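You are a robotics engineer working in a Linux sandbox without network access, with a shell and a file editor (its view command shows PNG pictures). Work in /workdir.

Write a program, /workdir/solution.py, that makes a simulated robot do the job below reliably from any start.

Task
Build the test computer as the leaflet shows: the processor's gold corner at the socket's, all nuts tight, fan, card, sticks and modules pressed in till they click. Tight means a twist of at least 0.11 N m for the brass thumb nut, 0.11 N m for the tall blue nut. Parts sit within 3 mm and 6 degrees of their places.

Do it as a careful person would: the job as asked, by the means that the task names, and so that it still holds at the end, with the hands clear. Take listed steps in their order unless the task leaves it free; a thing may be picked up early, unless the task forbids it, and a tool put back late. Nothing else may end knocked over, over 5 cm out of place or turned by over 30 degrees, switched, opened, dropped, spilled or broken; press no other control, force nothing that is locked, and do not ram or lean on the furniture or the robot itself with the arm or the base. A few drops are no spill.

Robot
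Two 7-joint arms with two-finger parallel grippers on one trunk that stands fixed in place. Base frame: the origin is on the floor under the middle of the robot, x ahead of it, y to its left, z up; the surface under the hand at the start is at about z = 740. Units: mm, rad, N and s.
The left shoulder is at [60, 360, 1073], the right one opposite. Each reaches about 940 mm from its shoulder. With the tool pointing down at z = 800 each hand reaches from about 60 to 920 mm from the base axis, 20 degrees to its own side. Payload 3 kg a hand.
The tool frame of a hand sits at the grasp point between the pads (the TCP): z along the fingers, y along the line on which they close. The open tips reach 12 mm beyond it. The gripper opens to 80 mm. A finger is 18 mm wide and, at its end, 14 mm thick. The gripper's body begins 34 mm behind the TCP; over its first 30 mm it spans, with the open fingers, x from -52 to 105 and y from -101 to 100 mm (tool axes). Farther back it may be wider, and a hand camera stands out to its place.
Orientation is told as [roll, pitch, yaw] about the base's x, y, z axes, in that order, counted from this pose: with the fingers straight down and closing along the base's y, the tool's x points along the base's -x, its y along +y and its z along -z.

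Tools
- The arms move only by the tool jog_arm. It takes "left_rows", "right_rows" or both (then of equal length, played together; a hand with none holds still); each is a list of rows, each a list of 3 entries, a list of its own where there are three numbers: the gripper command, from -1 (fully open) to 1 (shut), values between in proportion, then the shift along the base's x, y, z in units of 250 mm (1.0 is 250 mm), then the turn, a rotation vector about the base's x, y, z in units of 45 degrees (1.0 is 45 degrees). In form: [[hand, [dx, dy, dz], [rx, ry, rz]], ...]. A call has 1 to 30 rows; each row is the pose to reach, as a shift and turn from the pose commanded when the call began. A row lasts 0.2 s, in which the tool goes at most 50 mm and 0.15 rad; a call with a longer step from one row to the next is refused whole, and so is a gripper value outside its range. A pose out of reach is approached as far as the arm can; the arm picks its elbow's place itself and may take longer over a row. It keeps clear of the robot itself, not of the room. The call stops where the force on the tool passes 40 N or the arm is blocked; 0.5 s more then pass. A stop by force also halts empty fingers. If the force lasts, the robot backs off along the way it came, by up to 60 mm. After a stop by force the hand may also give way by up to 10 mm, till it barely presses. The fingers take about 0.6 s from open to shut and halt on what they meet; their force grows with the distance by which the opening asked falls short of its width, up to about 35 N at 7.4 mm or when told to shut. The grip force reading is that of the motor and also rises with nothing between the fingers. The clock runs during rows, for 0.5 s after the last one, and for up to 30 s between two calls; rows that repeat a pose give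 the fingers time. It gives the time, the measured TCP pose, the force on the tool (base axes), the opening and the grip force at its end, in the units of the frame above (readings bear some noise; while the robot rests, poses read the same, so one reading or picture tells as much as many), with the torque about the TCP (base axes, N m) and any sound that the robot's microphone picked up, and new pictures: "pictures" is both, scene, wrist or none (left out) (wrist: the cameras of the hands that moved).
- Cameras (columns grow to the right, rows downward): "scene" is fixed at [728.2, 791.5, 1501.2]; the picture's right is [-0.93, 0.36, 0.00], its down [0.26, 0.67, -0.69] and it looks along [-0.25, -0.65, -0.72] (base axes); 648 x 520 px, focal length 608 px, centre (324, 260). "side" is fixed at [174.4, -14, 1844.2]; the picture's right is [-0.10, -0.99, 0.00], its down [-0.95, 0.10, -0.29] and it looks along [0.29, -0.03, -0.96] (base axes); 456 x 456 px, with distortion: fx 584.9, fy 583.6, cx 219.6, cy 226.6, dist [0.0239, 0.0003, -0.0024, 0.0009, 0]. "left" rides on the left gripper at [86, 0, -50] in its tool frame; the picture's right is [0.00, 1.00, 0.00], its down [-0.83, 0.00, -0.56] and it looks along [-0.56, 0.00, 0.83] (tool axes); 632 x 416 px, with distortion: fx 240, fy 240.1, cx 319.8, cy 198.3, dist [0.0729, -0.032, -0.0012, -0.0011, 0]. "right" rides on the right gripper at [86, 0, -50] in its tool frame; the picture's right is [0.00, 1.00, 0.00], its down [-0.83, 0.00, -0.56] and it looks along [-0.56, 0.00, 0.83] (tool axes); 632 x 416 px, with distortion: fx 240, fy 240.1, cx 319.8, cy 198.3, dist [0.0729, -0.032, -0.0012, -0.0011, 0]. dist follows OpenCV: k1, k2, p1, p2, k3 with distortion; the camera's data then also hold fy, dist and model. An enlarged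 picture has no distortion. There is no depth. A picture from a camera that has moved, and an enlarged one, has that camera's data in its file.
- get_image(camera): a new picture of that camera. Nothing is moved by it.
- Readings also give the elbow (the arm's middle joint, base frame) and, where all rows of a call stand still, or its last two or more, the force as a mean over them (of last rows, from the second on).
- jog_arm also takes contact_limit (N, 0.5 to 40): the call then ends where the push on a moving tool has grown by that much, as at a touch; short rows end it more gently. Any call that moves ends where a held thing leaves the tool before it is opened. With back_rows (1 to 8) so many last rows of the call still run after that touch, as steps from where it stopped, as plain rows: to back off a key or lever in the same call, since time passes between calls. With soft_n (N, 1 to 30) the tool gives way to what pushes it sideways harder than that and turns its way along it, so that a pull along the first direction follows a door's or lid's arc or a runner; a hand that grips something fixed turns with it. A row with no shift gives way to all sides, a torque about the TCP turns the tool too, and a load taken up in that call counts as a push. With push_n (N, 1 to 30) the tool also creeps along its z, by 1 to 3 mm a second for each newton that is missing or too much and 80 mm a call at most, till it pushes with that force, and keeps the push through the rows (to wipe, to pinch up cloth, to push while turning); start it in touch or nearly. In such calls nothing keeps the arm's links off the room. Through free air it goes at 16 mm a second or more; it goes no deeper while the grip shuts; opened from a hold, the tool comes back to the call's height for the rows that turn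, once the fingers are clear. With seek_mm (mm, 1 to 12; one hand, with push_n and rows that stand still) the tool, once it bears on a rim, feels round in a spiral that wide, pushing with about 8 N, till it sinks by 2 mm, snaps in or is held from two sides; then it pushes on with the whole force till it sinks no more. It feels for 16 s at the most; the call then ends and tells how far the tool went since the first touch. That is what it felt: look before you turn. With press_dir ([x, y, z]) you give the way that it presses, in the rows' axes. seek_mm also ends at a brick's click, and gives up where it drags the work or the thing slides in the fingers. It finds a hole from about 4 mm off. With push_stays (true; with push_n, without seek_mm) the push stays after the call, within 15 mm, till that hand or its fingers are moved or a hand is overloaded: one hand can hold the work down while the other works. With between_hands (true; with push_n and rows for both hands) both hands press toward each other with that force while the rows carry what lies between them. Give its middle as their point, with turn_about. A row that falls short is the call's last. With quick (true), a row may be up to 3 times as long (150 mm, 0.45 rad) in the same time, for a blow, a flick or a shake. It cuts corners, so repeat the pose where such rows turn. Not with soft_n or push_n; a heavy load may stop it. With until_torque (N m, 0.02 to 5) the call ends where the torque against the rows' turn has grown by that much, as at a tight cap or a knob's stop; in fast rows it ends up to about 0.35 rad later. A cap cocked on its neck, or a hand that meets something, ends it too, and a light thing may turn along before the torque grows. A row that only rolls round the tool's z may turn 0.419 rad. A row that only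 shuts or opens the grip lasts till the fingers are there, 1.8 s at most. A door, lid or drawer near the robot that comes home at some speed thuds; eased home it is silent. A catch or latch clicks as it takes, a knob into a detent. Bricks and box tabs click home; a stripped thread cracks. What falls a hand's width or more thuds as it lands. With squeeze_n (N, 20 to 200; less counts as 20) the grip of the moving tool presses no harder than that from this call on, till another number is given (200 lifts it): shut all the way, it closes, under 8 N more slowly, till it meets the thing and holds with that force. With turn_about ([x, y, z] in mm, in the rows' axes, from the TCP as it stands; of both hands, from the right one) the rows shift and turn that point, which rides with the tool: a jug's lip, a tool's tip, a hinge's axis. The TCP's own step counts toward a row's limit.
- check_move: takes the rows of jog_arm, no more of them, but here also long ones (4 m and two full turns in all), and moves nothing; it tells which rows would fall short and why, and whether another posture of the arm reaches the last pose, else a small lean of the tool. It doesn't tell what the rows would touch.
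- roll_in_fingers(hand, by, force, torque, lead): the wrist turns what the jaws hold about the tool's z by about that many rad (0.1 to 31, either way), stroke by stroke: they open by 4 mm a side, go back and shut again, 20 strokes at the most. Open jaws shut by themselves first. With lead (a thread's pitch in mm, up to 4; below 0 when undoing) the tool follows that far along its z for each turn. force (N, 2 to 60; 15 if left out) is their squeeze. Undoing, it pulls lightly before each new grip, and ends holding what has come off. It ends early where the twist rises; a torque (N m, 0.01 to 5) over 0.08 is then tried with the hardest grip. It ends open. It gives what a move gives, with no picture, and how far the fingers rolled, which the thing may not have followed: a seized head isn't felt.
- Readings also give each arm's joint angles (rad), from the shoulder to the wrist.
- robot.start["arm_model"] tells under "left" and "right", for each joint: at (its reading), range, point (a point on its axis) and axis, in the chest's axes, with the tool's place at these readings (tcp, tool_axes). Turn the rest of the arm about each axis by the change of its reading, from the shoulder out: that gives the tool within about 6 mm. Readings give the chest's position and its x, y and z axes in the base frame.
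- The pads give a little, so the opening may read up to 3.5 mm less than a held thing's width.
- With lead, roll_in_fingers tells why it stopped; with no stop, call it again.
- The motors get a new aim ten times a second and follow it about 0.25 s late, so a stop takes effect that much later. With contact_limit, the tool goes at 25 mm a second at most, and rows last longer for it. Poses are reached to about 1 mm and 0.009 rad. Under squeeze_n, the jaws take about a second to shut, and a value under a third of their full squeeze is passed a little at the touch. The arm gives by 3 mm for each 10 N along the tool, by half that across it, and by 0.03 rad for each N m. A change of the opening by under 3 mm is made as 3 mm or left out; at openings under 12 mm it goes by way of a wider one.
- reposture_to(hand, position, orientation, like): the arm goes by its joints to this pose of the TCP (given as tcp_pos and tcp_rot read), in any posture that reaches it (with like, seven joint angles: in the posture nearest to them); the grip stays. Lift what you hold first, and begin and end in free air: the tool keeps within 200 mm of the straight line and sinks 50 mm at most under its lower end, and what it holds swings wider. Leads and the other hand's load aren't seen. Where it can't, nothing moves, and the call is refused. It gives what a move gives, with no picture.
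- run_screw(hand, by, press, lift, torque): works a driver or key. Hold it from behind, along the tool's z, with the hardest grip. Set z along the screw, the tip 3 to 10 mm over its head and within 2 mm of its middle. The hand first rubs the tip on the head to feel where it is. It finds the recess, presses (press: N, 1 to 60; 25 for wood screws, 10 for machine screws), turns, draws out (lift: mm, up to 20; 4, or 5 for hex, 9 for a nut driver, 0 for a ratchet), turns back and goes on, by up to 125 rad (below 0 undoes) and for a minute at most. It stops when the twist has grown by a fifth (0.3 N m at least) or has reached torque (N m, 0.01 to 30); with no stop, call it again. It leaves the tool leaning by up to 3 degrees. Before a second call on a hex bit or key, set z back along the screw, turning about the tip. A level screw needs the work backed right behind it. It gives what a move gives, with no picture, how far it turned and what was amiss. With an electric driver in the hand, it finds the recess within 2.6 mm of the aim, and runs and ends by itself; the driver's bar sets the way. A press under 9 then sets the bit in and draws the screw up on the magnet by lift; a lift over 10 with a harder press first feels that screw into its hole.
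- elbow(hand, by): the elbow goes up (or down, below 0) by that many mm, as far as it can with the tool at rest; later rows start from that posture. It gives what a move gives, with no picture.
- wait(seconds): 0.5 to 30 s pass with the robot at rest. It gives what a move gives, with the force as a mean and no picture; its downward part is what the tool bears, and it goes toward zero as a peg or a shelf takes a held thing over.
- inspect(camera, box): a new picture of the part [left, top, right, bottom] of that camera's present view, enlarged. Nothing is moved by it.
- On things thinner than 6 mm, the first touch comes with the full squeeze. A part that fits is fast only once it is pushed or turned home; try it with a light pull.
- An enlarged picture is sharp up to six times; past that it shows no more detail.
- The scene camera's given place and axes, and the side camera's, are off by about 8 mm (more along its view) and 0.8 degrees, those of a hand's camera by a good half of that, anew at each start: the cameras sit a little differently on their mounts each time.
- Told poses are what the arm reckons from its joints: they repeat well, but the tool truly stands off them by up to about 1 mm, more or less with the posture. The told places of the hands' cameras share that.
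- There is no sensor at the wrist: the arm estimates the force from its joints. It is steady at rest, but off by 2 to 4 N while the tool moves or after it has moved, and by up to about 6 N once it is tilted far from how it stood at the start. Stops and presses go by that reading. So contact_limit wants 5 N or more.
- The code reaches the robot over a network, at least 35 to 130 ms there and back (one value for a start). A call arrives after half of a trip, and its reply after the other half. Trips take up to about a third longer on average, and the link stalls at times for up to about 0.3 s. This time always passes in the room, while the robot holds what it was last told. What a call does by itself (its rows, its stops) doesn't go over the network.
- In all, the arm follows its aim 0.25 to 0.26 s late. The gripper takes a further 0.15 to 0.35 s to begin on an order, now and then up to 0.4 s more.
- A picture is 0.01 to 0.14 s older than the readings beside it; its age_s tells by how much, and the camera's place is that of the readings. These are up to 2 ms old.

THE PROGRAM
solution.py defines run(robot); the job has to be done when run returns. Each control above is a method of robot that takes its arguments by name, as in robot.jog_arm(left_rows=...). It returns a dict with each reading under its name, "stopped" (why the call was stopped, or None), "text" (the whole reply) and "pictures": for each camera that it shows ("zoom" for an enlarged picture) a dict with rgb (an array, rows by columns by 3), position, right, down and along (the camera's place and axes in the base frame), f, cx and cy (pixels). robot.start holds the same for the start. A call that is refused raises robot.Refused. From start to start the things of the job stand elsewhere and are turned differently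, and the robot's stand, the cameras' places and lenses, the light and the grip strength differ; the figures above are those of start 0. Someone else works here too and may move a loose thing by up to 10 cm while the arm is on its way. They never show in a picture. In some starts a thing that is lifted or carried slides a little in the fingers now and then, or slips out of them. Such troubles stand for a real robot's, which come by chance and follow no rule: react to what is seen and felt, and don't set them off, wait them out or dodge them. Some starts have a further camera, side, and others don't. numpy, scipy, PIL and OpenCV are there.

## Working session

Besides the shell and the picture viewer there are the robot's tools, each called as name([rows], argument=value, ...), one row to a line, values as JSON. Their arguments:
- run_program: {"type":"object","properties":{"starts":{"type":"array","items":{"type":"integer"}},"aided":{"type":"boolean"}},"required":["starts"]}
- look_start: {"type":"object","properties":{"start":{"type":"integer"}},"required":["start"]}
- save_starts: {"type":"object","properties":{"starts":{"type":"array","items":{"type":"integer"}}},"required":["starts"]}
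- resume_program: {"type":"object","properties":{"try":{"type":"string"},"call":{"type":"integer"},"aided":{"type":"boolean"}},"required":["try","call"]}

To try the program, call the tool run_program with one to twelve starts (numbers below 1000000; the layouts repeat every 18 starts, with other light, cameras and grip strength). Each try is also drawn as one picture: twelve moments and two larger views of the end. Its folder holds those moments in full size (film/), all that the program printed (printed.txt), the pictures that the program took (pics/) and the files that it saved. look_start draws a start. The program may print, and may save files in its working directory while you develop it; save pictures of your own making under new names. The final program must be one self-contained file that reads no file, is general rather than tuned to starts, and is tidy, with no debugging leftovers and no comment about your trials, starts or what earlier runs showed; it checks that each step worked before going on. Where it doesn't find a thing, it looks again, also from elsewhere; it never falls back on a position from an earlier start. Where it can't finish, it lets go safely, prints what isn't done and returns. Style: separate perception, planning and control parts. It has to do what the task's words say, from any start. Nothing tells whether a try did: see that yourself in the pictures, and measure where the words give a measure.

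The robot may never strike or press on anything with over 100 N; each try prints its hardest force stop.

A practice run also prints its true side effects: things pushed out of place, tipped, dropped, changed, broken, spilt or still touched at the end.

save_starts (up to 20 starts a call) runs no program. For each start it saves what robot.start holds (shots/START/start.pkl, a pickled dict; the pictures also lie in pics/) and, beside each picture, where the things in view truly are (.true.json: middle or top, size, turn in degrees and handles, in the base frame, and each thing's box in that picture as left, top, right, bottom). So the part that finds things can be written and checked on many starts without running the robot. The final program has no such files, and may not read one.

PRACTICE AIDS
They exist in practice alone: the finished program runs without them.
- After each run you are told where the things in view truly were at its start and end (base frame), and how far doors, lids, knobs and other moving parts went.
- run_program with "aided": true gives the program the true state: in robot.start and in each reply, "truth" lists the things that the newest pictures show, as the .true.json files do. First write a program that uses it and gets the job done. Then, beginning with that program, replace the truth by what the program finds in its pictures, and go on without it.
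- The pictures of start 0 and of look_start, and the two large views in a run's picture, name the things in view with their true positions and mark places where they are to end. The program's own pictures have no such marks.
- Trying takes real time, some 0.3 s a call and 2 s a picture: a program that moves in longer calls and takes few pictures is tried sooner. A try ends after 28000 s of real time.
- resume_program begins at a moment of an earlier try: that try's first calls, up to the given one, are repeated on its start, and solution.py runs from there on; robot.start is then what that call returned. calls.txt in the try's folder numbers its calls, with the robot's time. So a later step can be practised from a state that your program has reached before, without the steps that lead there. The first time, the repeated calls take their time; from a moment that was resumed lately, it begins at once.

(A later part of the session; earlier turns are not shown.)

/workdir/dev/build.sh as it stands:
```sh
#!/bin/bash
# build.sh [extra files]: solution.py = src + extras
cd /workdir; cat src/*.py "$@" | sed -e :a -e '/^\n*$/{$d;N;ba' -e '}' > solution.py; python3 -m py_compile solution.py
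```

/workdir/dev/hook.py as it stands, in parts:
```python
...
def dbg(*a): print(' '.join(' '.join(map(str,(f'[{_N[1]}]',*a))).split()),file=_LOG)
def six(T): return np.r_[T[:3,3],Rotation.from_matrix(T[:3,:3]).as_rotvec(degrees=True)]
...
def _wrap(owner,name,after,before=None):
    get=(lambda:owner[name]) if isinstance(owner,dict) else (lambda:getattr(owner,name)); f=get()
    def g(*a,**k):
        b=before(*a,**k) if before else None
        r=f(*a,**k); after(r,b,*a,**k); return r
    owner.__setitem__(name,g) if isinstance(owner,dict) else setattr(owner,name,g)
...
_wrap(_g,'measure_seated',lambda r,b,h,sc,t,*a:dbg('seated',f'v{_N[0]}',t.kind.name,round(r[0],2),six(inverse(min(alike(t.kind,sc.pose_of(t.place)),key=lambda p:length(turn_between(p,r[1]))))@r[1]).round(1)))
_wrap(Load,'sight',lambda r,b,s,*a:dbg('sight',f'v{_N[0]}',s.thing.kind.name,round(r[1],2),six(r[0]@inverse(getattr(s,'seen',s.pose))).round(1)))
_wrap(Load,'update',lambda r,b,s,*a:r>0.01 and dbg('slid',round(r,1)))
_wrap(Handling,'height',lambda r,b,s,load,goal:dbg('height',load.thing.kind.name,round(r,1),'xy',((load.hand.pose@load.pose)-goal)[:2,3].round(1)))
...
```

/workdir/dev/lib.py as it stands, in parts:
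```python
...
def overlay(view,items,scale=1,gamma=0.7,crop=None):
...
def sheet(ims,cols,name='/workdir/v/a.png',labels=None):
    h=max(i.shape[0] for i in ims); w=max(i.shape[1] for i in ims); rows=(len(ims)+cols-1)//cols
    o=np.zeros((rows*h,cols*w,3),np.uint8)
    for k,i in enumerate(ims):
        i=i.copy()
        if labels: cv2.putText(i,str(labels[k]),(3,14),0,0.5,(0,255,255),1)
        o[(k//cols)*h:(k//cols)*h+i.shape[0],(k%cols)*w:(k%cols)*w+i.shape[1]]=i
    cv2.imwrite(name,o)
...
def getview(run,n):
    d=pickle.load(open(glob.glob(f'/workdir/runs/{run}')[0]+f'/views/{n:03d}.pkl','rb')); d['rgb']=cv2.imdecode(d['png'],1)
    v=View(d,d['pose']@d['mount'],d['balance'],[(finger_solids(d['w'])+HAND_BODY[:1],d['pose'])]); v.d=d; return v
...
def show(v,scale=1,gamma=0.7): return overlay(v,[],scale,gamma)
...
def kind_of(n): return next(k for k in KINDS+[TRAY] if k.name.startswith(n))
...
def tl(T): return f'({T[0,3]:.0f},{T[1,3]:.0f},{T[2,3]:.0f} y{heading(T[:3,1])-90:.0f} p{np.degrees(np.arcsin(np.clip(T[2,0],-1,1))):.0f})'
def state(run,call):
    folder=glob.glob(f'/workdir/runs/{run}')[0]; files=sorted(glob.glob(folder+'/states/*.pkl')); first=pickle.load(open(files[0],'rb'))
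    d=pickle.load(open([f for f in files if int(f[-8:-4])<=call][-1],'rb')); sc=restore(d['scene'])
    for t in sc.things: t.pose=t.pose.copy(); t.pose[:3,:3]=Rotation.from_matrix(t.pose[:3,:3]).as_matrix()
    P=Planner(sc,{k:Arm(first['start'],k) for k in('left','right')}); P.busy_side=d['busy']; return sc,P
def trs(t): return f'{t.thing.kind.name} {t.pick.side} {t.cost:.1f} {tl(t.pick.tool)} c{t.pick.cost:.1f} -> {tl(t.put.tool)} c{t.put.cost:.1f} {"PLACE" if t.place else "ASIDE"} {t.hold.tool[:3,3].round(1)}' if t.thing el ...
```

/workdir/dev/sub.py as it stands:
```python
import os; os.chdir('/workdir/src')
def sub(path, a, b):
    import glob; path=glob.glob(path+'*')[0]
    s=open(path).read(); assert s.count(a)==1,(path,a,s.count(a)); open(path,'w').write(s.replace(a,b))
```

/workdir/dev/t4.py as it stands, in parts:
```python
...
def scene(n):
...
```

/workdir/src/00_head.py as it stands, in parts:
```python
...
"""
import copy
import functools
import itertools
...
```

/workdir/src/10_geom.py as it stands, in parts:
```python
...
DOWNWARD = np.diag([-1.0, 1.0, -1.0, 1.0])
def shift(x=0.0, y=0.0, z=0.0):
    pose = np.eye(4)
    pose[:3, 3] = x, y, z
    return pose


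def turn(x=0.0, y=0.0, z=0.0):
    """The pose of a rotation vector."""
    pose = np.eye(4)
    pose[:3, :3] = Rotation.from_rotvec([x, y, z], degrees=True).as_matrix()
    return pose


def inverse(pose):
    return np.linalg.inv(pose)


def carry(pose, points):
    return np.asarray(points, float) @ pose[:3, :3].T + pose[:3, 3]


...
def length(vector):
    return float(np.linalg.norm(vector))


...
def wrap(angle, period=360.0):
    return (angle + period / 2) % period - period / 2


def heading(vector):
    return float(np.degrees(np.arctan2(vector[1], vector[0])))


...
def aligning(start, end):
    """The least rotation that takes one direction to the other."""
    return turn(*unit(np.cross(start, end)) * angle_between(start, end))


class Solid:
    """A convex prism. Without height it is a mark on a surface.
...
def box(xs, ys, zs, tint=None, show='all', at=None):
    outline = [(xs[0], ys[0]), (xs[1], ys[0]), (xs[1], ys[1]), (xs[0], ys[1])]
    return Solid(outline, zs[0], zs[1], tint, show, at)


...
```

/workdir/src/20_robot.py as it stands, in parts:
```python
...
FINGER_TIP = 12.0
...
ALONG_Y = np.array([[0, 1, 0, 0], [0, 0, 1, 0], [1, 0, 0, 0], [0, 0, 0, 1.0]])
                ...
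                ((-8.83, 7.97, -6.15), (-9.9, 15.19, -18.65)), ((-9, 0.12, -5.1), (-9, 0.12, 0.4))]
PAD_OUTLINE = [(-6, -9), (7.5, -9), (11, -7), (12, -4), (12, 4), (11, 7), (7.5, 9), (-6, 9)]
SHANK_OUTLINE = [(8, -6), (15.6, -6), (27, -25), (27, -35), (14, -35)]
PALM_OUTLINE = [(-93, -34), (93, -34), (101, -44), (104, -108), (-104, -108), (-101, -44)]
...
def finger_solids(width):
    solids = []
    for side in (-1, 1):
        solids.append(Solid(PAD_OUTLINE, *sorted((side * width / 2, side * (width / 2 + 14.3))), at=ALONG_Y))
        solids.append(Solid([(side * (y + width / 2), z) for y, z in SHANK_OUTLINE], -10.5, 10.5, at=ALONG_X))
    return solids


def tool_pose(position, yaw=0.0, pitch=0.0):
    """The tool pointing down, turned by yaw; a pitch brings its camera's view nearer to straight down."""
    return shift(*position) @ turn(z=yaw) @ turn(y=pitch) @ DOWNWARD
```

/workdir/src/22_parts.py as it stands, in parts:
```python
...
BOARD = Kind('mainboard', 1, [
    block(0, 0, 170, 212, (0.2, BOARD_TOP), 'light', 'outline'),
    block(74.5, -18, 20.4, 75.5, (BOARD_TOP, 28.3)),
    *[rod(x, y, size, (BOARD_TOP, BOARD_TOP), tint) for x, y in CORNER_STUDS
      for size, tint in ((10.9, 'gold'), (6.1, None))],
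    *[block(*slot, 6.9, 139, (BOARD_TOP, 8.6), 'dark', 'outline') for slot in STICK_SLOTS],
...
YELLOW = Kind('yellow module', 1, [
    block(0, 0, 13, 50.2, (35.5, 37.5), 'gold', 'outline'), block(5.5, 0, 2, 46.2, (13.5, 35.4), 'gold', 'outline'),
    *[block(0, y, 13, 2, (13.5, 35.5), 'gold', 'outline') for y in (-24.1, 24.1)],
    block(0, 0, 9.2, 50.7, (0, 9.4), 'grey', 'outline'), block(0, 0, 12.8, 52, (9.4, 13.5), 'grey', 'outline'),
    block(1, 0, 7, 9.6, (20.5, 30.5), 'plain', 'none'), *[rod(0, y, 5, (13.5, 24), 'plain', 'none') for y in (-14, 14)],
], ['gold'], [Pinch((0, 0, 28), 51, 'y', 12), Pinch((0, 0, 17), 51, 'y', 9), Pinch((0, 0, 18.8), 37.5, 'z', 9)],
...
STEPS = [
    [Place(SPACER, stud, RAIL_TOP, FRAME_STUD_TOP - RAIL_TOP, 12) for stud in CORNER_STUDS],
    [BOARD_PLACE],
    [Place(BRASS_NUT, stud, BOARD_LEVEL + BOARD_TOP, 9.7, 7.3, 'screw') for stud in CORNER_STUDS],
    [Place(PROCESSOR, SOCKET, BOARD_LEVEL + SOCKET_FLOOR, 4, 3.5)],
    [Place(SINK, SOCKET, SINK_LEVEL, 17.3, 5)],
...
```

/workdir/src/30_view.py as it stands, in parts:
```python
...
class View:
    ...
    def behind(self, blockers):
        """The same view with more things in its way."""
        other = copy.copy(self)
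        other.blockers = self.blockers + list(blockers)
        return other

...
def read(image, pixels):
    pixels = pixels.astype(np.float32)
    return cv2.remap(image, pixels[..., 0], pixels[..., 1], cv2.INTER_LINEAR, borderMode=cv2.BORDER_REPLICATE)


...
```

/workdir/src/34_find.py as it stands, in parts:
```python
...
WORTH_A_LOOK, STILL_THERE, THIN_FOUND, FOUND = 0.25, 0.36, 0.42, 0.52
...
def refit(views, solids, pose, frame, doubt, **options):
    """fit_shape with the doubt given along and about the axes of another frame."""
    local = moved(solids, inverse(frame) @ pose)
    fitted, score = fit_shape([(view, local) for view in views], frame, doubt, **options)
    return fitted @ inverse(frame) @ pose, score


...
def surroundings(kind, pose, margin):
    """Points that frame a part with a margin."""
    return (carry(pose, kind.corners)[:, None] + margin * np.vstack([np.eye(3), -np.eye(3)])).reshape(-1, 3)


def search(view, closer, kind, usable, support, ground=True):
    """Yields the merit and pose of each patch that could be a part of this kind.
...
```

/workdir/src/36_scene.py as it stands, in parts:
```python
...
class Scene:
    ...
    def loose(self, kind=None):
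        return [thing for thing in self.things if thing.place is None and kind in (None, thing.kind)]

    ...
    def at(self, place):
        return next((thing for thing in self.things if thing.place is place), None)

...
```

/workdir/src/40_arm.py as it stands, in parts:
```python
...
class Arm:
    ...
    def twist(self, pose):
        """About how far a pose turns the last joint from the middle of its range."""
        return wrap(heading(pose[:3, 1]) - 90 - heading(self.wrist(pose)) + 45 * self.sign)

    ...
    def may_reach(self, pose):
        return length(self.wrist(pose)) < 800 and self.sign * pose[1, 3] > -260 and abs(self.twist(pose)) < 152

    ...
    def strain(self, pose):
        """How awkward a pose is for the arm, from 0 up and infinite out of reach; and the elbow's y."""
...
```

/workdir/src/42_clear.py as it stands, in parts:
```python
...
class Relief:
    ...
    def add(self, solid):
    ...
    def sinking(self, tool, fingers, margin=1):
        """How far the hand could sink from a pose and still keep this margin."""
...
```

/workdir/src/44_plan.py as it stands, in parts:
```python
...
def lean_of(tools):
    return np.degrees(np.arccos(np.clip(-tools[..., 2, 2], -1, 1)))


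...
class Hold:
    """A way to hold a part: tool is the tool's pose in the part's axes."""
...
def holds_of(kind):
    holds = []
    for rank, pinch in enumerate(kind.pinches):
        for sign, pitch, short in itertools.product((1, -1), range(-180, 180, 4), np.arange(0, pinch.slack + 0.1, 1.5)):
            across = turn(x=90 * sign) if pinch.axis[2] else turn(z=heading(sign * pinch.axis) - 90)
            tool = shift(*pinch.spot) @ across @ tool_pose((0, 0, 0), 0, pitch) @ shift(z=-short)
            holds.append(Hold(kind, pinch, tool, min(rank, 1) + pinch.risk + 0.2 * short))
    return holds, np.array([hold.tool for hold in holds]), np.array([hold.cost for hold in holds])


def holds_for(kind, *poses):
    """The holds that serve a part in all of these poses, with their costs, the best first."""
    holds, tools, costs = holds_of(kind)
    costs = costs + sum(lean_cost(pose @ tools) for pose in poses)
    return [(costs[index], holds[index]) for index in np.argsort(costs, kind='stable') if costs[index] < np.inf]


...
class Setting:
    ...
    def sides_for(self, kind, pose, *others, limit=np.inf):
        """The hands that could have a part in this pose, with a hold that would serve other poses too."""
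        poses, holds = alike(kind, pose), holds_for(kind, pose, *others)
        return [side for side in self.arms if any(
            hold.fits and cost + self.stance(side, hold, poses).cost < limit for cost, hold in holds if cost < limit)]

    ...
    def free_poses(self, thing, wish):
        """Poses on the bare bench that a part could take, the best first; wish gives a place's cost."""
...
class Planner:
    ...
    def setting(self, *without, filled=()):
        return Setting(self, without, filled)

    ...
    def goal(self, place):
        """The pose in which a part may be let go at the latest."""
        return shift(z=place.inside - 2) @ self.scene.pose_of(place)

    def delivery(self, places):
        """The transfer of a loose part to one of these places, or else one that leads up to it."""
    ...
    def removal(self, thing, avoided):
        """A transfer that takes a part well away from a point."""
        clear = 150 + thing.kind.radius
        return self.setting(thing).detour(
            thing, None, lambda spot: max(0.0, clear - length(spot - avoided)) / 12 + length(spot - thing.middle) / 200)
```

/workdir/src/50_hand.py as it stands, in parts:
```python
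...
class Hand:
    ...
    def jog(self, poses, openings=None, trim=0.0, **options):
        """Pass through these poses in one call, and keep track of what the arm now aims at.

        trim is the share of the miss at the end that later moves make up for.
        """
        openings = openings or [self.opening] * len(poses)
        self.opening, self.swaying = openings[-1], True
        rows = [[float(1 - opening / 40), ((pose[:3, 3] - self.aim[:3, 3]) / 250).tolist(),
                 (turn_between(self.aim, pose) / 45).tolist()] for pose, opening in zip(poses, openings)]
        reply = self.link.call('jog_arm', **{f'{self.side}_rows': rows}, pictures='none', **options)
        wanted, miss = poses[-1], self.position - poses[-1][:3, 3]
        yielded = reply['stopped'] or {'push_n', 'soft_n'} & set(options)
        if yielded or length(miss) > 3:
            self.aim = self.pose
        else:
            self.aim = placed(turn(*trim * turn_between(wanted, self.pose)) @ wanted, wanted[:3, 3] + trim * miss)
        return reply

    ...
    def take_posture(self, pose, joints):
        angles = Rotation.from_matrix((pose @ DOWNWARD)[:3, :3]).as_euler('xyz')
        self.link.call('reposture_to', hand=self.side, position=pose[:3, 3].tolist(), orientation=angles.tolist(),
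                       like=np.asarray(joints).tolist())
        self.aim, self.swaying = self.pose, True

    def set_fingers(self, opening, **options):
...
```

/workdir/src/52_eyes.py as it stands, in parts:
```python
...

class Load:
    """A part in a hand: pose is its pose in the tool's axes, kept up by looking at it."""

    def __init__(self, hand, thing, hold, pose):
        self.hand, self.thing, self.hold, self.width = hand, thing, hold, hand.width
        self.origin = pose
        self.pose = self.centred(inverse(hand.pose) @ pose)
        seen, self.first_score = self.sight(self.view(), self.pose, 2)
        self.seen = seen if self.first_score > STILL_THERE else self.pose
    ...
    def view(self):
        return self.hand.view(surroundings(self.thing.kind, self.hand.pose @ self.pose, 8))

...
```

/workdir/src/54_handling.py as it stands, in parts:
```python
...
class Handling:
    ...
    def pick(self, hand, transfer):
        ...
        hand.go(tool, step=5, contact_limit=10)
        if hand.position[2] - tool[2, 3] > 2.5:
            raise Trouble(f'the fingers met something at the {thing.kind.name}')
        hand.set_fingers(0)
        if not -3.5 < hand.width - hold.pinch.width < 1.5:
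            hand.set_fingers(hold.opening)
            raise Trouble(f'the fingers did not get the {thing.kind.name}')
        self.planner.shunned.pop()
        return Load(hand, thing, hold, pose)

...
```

```bash
cd /workdir; for s in 101 103 104; do grep -hE "(sight|height|seated).*purple" runs/025_start$s/log.txt | cut -c1-70 | sed 's/ module//' | tr '\n' ' '; echo; done; grep -hE "(sight|height|seated).*(memory)|slid" runs/025_start105/log.txt | sed -n 3,16p | sed 's/ stick//' | cut -c1-70 | tr '\n' ' '; python3 - <<'EOF'
exec(open('/workdir/dev/lib.py').read())
ims=[]
for r,k in(('025_start103','purple'),('025_start105','memory')):
    ns=[int(m[1]) for l in open(f'/workdir/runs/{r}/log.txt') for m in [re.search(r'sight v(\d+) '+k,l)] if m][:2]
    ims+=[cv2.resize(show(getview(r,n))[:,166:466],None,fx=.75,fy=.75) for n in ns]
sheet(ims,4)
EOF
```

```text
[695] sight v199 purple 0.62 [-3.4 -0.1 1.8 0.3 -2.8 0.2] [699] sight v200 purple 0.91 [ 2.8 0.1 -1.8 0.2 1.5 -0.1] [702] sight v201 purple 0.91 [-0.2 0. 0.1 0. 0.2 0. ] [706] height purple 5.8 xy [ 0.5 -0.1] [707] height purple 0.1 xy [-0. -2.9] [711] seated v204 purple 0.84 [-0.3 0.8 -0.9 0.7 0.1 -0.8] 
[713] sight v205 purple 0.58 [-3. 0.2 1.3 0.2 -4.4 -0.3] [717] sight v206 purple 0.89 [ 3.1 -0. -2.2 0.5 3.1 0.2] [720] sight v207 purple 0.9 [-0.1 0. 0.1 0. 0.2 0. ] [724] height purple 6.6 xy [-0.2 -0.3] [725] height purple 2.1 xy [-0.2 -4.3] [729] seated v210 purple 0.82 [-0.1 0.4 -0.2 -0.1 -0.4 0.8] 
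[749] sight v206 purple 0.64 [-2.4 0.1 0.8 0.3 -3.6 -0.1] [753] sight v207 purple 0.87 [ 0.7 -0.1 -1.7 0.3 5.6 0.3] [756] sight v208 purple 0.89 [ 1.9 0.1 -0.4 0.1 -2.9 -0.1] [760] height purple 5.3 xy [ 0.2 -0.8] [761] height purple 1.0 xy [-0.1 -5. ] [765] seated v211 purple 0.83 [-0.4 0.3 1.6 0.3 0.5 -0.1] [776] seated v214 purple 0.86 [ 0.1 -0.1 1. -0.1 -0.1 -0.4] 
[185] slid 3.3 [620] slid 8.9 [640] sight v181 memory 0.86 [ 0.8 0. -1.5 0.1 0.4 -0. ] [644] sight v182 memory 0.84 [-1.1 -0. 2. -0.2 -3.4 -0. ] [644] slid 9.7 [647] sight v183 memory 0.82 [ 1. 0. -0.4 0.1 -0.3 -0. ] [651] height memory -0.2 xy [-0. 0.2] [655] seated v186 memory 0.85 [ 0.6 -0.1 0. 0.8 -0.1 -0. ] [666] seated v189 memory 0.67 [ 0.3 -0.2 -0.4 -0.1 0.1 -0.1] [674] sight v191 memory 0.89 [ 1.5 0.1 -1.2 0.1 0.2 -0.2] [678] sight v192 memory 0.87 [ 0.1 -0. 0.6 0.1 -5.1 0.1] [678] slid 11.5 [681] sight v193 memory 0.89 [ 0.3 -0. -0.2 0.1 -0. 0. ] [685] height memory 1.1 xy [0.7 0.2] 
```

View /workdir/v/a.png

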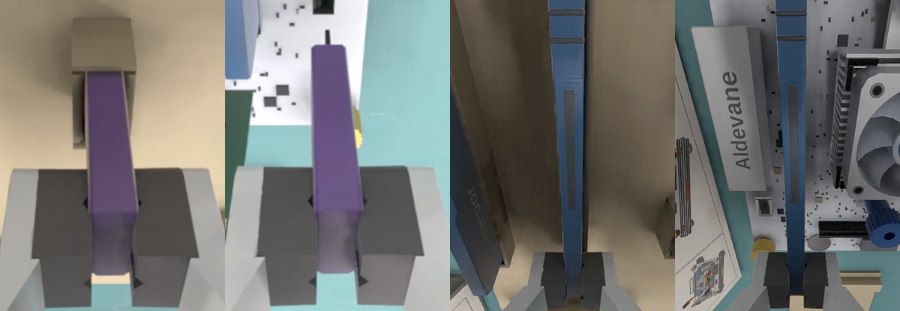

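```bash
cd /workdir
cat > /tmp/p4.py <<'EOF'
exec(open('/workdir/dev/sub.py').read())
s=open('52_eyes.py').read(); a=s.index('class Load:')
open('52_eyes.py','w').write(s[:a]+'''class Sighting:
    """A picture of a held part, with the pose in the tool's axes that fits it best.

    The part is free to have slid and turned between the pads, by about doubt from the guess.
    """

    def __init__(self, hand, kind, guess, doubt, screens=()):
        self.kind, self.tool = kind, hand.pose
        self.view = hand.view(surroundings(kind, self.tool @ guess, 10)).behind([(screens, np.eye(4))])
        swivel = 0.5 * doubt * (kind is BOARD)
        rough, _ = self.fit(guess, (doubt, 0, doubt, swivel, 1.5 * doubt, swivel), 3)
        self.pose, self.score = self.fit(rough, (1, 0.4, 1, 0.4, 1.5, 0.4), 2)

    def fit(self, guess, doubt, rounds):
        pose, score = refit([self.view], self.kind.against_board, self.tool @ guess, self.tool, doubt, rounds=rounds)
        return inverse(self.tool) @ pose, score

    def lead_over(self, other):
        """How much better this picture agrees with its own pose than with that of another."""
        return self.score - self.fit(other.pose, (0.25, 0.25, 0.25, 0, 0, 0), 1)[1]


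class Load:
    """A part in a hand: pose is its pose in the tool's axes, kept up by looking at it."""

    def __init__(self, hand, thing, hold, pose, screens=()):
        self.hand, self.thing, self.hold, self.width = hand, thing, hold, hand.width
        self.origin = pose
        self.pose = self.centred(inverse(hand.pose) @ pose)
        self.sighting = Sighting(hand, thing.kind, self.pose, 2, screens)

    def centred(self, pose):
        """The pose as the pads leave it: midway between them and square to them."""
        spot, axis = carry(pose, self.hold.pinch.spot), pose[:3, :3] @ self.hold.pinch.axis
        squaring = np.eye(4) if self.thing.kind is BOARD else aligning(axis, (0, np.sign(axis[1]), 0))
        return shift(spot[0], 0, spot[2]) @ squaring @ shift(*-spot) @ pose

    @property
    def held(self):
        return self.hand.opening == 0 and self.hand.width > max(2.0, self.width - 4)

    def update(self):
        """Take account of any sliding that the last picture and a new one both vouch for; gives how far it goes."""
        kind, before, old = self.thing.kind, self.pose, self.sighting
        new = Sighting(self.hand, kind, old.pose, 5)
        if old.score < STILL_THERE and new.score > FOUND:
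            self.sighting, self.pose = new, self.centred(new.pose)
        elif (new.score > STILL_THERE and self.apart(new.pose, old.pose) > 1.2
              and min(new.lead_over(old), old.lead_over(new)) > (0.02 if kind is BOARD else 0.15)):
            self.sighting, self.pose = new, self.centred(new.pose @ inverse(old.pose) @ before)
        return self.apart(before, self.pose)

    def apart(self, first, second):
        corners = self.thing.kind.corners
        return np.linalg.norm(carry(first, corners) - carry(second, corners), axis=1).max()


''')
sub('54','Load(hand, thing, hold, pose)','Load(hand, thing, hold, pose, self.scene.screens)')
sub('50','''        if yielded or length(miss) > 3:''','''        if yielded or (trim and length(miss) > 3):''')
sub('50','''        angles = Rotation.from_matrix((pose @ DOWNWARD)[:3, :3]).as_euler('xyz')
        self.link.call('reposture_to', hand=self.side, position=pose[:3, 3].tolist(), orientation=angles.tolist(),
                       like=np.asarray(joints).tolist())
        self.aim, self.swaying = self.pose, True
''','''        """Go to a pose by the joints, if the robot finds a way; else the arm stays as it is."""
        angles = Rotation.from_matrix((pose @ DOWNWARD)[:3, :3]).as_euler('xyz')
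        with contextlib.suppress(Trouble):
            self.link.call('reposture_to', hand=self.side, position=pose[:3, 3].tolist(), orientation=angles.tolist(),
                           like=np.asarray(joints).tolist())
            self.aim, self.swaying = self.pose, True
''')
sub('00','import copy\n','import contextlib\nimport copy\n')
sub('20','''PAD_OUTLINE = [(-6, -9), (7.5, -9), (11, -7), (12, -4), (12, 4), (11, 7), (7.5, 9), (-6, 9)]
''','')
sub('20','''Solid(PAD_OUTLINE, *sorted((side * width / 2, side * (width / 2 + 14.3))), at=ALONG_Y)''','''box((-9, 9), (side * width / 2, side * (width / 2 + 14.3)), (-6, FINGER_TIP))''')
sub('44','''        for sign, pitch, short in itertools.product((1, -1), range(-180, 180, 4), np.arange(0, pinch.slack + 0.1, 1.5)):
            across = turn(x=90 * sign) if pinch.axis[2] else turn(z=heading(sign * pinch.axis) - 90)
            tool = shift(*pinch.spot) @ across @ tool_pose((0, 0, 0), 0, pitch) @ shift(z=-short)
            holds.append(Hold(kind, pinch, tool, min(rank, 1) + pinch.risk + 0.2 * short))
''','''        offsets = [(0.0, short) for short in np.arange(0, pinch.slack + 0.1, 1.5)]
        corners = [(aside, offsets[-1][1]) for aside in (-5.5, -3, 3, 5.5) if pinch.slack > 7]
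        for sign, pitch in itertools.product((1, -1), range(-180, 180, 4)):
            across = turn(x=90 * sign) if pinch.axis[2] else turn(z=heading(sign * pinch.axis) - 90)
            tool = shift(*pinch.spot) @ across @ tool_pose((0, 0, 0), 0, pitch)
            holds += [Hold(kind, pinch, tool @ shift(aside, 0, -short), min(rank, 1) + pinch.risk + 0.2 * short + 0.5 * abs(aside))
                      for aside, short in offsets + corners * int(abs(wrap(pitch, 90)) > 20)]
''')
s=open('../dev/hook.py').read(); a=s.index("_wrap(Load,'sight'"); b=s.index("_wrap(Load,'update'")
s=s[:a]+"_wrap(Sighting,'__init__',lambda r,b,s,h,k,g,*a:dbg('sight',f'v{_N[0]}',k.name,round(s.score,2),six(s.pose@inverse(g)).round(1)))\n"+s[b:]
open('../dev/hook.py','w').write(s)
EOF
python3 /tmp/p4.py; dev/build.sh dev/hook.py; cat > dev/t7.py <<'EOF'
exec(open('/workdir/dev/lib.py').read())
run,call,k=sys.argv[1],int(sys.argv[2]),kind_of(sys.argv[3])
sc,P=state(run,call); places=[p for ps in STEPS for p in ps if p.kind is k and not sc.at(p)]; t0=time.time()
th=sc.loose(k)[0]; print(run,six(th.pose),'tray',sc.tray[:2,3]); S=P.setting(th); goal=P.goal(places[0])
print('takers',S.sides_for(k,th.pose),S.sides_for(k,th.pose,goal),'givers',S.sides_for(k,goal,th.pose),S.sides_for(k,goal))
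print('delivery',trs(P.delivery(places)),round(time.time()-t0))
for b in sc.loose(BOARD): print('board',six(b.pose),P.setting(b).sides_for(BOARD,b.pose),len(list(P.setting(b).free_poses(b,lambda s:0))),trs(P.removal(b,th.middle)))
EOF
(python3 dev/t7.py 025_start98 124 spacer; python3 dev/t7.py 025_start100 135 spacer ) > /tmp/a.txt 2>&1 & python3 dev/t7.py 025_start105 778 yellow; wait; cat /tmp/a.txt
```

```text
025_start105 [ 657.97 -445.69  746.5   -28.67   86.65   28.67] tray [ 685.38 -294.73]
takers [] [] givers ['left', 'right'] ['left', 'right']
delivery none 2
025_start98 [590.42 284.82 747.02 115.68 -21.68 115.68] tray [ 734.98 -295.46]
takers ['left'] [] givers ['left', 'right'] ['left', 'right']
delivery spacer left 51.0 (599,281,754 y-21 p-6) c2.1 -> (568,12,754 y-120 p-6) c0.4 ASIDE [7.5 0.  9.2] 22
board [ 737.65  298.17  757.26   -0.04   -0.01 -176.67] ['left'] 0 none
025_start100 [626.55 263.97 740.     0.     0.     0.  ] tray [ 734.96 -395.66]
takers ['left'] ['left'] givers ['left', 'right'] ['left', 'right']
delivery spacer left 33.3 (621,264,756 y0 p-24) c17.0 -> (649,-210,794 y-90 p-24) c8.2 PLACE [-5.8  0.  15.6] 12
board [740.1  209.98 757.27   0.01  -0.07  87.67] ['left'] 0 none
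```

```bash
cd /workdir; cat > /tmp/d.py <<'EOF'
exec(open('/workdir/dev/lib.py').read())
sc,P=state('025_start105',778); k=YELLOW; th=sc.loose(k)[0]; S=P.setting(th); seen=set()
for c,h in holds_for(k,th.pose):
    T=th.pose@h.tool; key=(id(h.pinch),round(heading(T[:3,1])/10))
    if key in seen or lean_of(T)>3 or T[2,3]<754: continue
    seen.add(key); a=P.arms['right']
    print(h.pinch.spot,tl(T),'fits',h.fits,a.may_reach(T),round(a.twist(T)),'sink',round(S.relief.sinking(T,h.fingers),1),a.strain(T))
cv2.imwrite('/workdir/v/a.png',cv2.resize(overlay(getview('025_start105',13),[(k.solids,th.pose)]),None,fx=.7,fy=.7))
EOF
python3 /tmp/d.py
```

```text
[ 0.  0. 28.] (681,-429,755 y37 p2) fits True True -3 sink -12.3 (np.float64(0.04697603724873239), np.float64(-384.8945527429721))
[ 0.  0. 28.] (681,-429,755 y-143 p-2) fits True False 177 sink -12.3 (inf, np.float64(-385.5591078073116))
[ 0.  0. 17.] (672,-435,755 y37 p2) fits True True -2 sink -2.3 (np.float64(0.0493238605028066), np.float64(-387.62517385269337))
[ 0.  0. 17.] (672,-435,755 y-143 p-2) fits True False 178 sink -2.3 (inf, np.float64(-388.36411545062106))
[ 0.   0.  18.8] (673,-435,755 y-53 p2) fits True True -91 sink -2.3 (np.float64(0.05183322879467932), np.float64(-398.4511344574469))
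[ 0.   0.  18.8] (673,-434,755 y-233 p2) fits True True 88 sink -2.3 (np.float64(0.16766096293409224), np.float64(-386.00597618826913))
```

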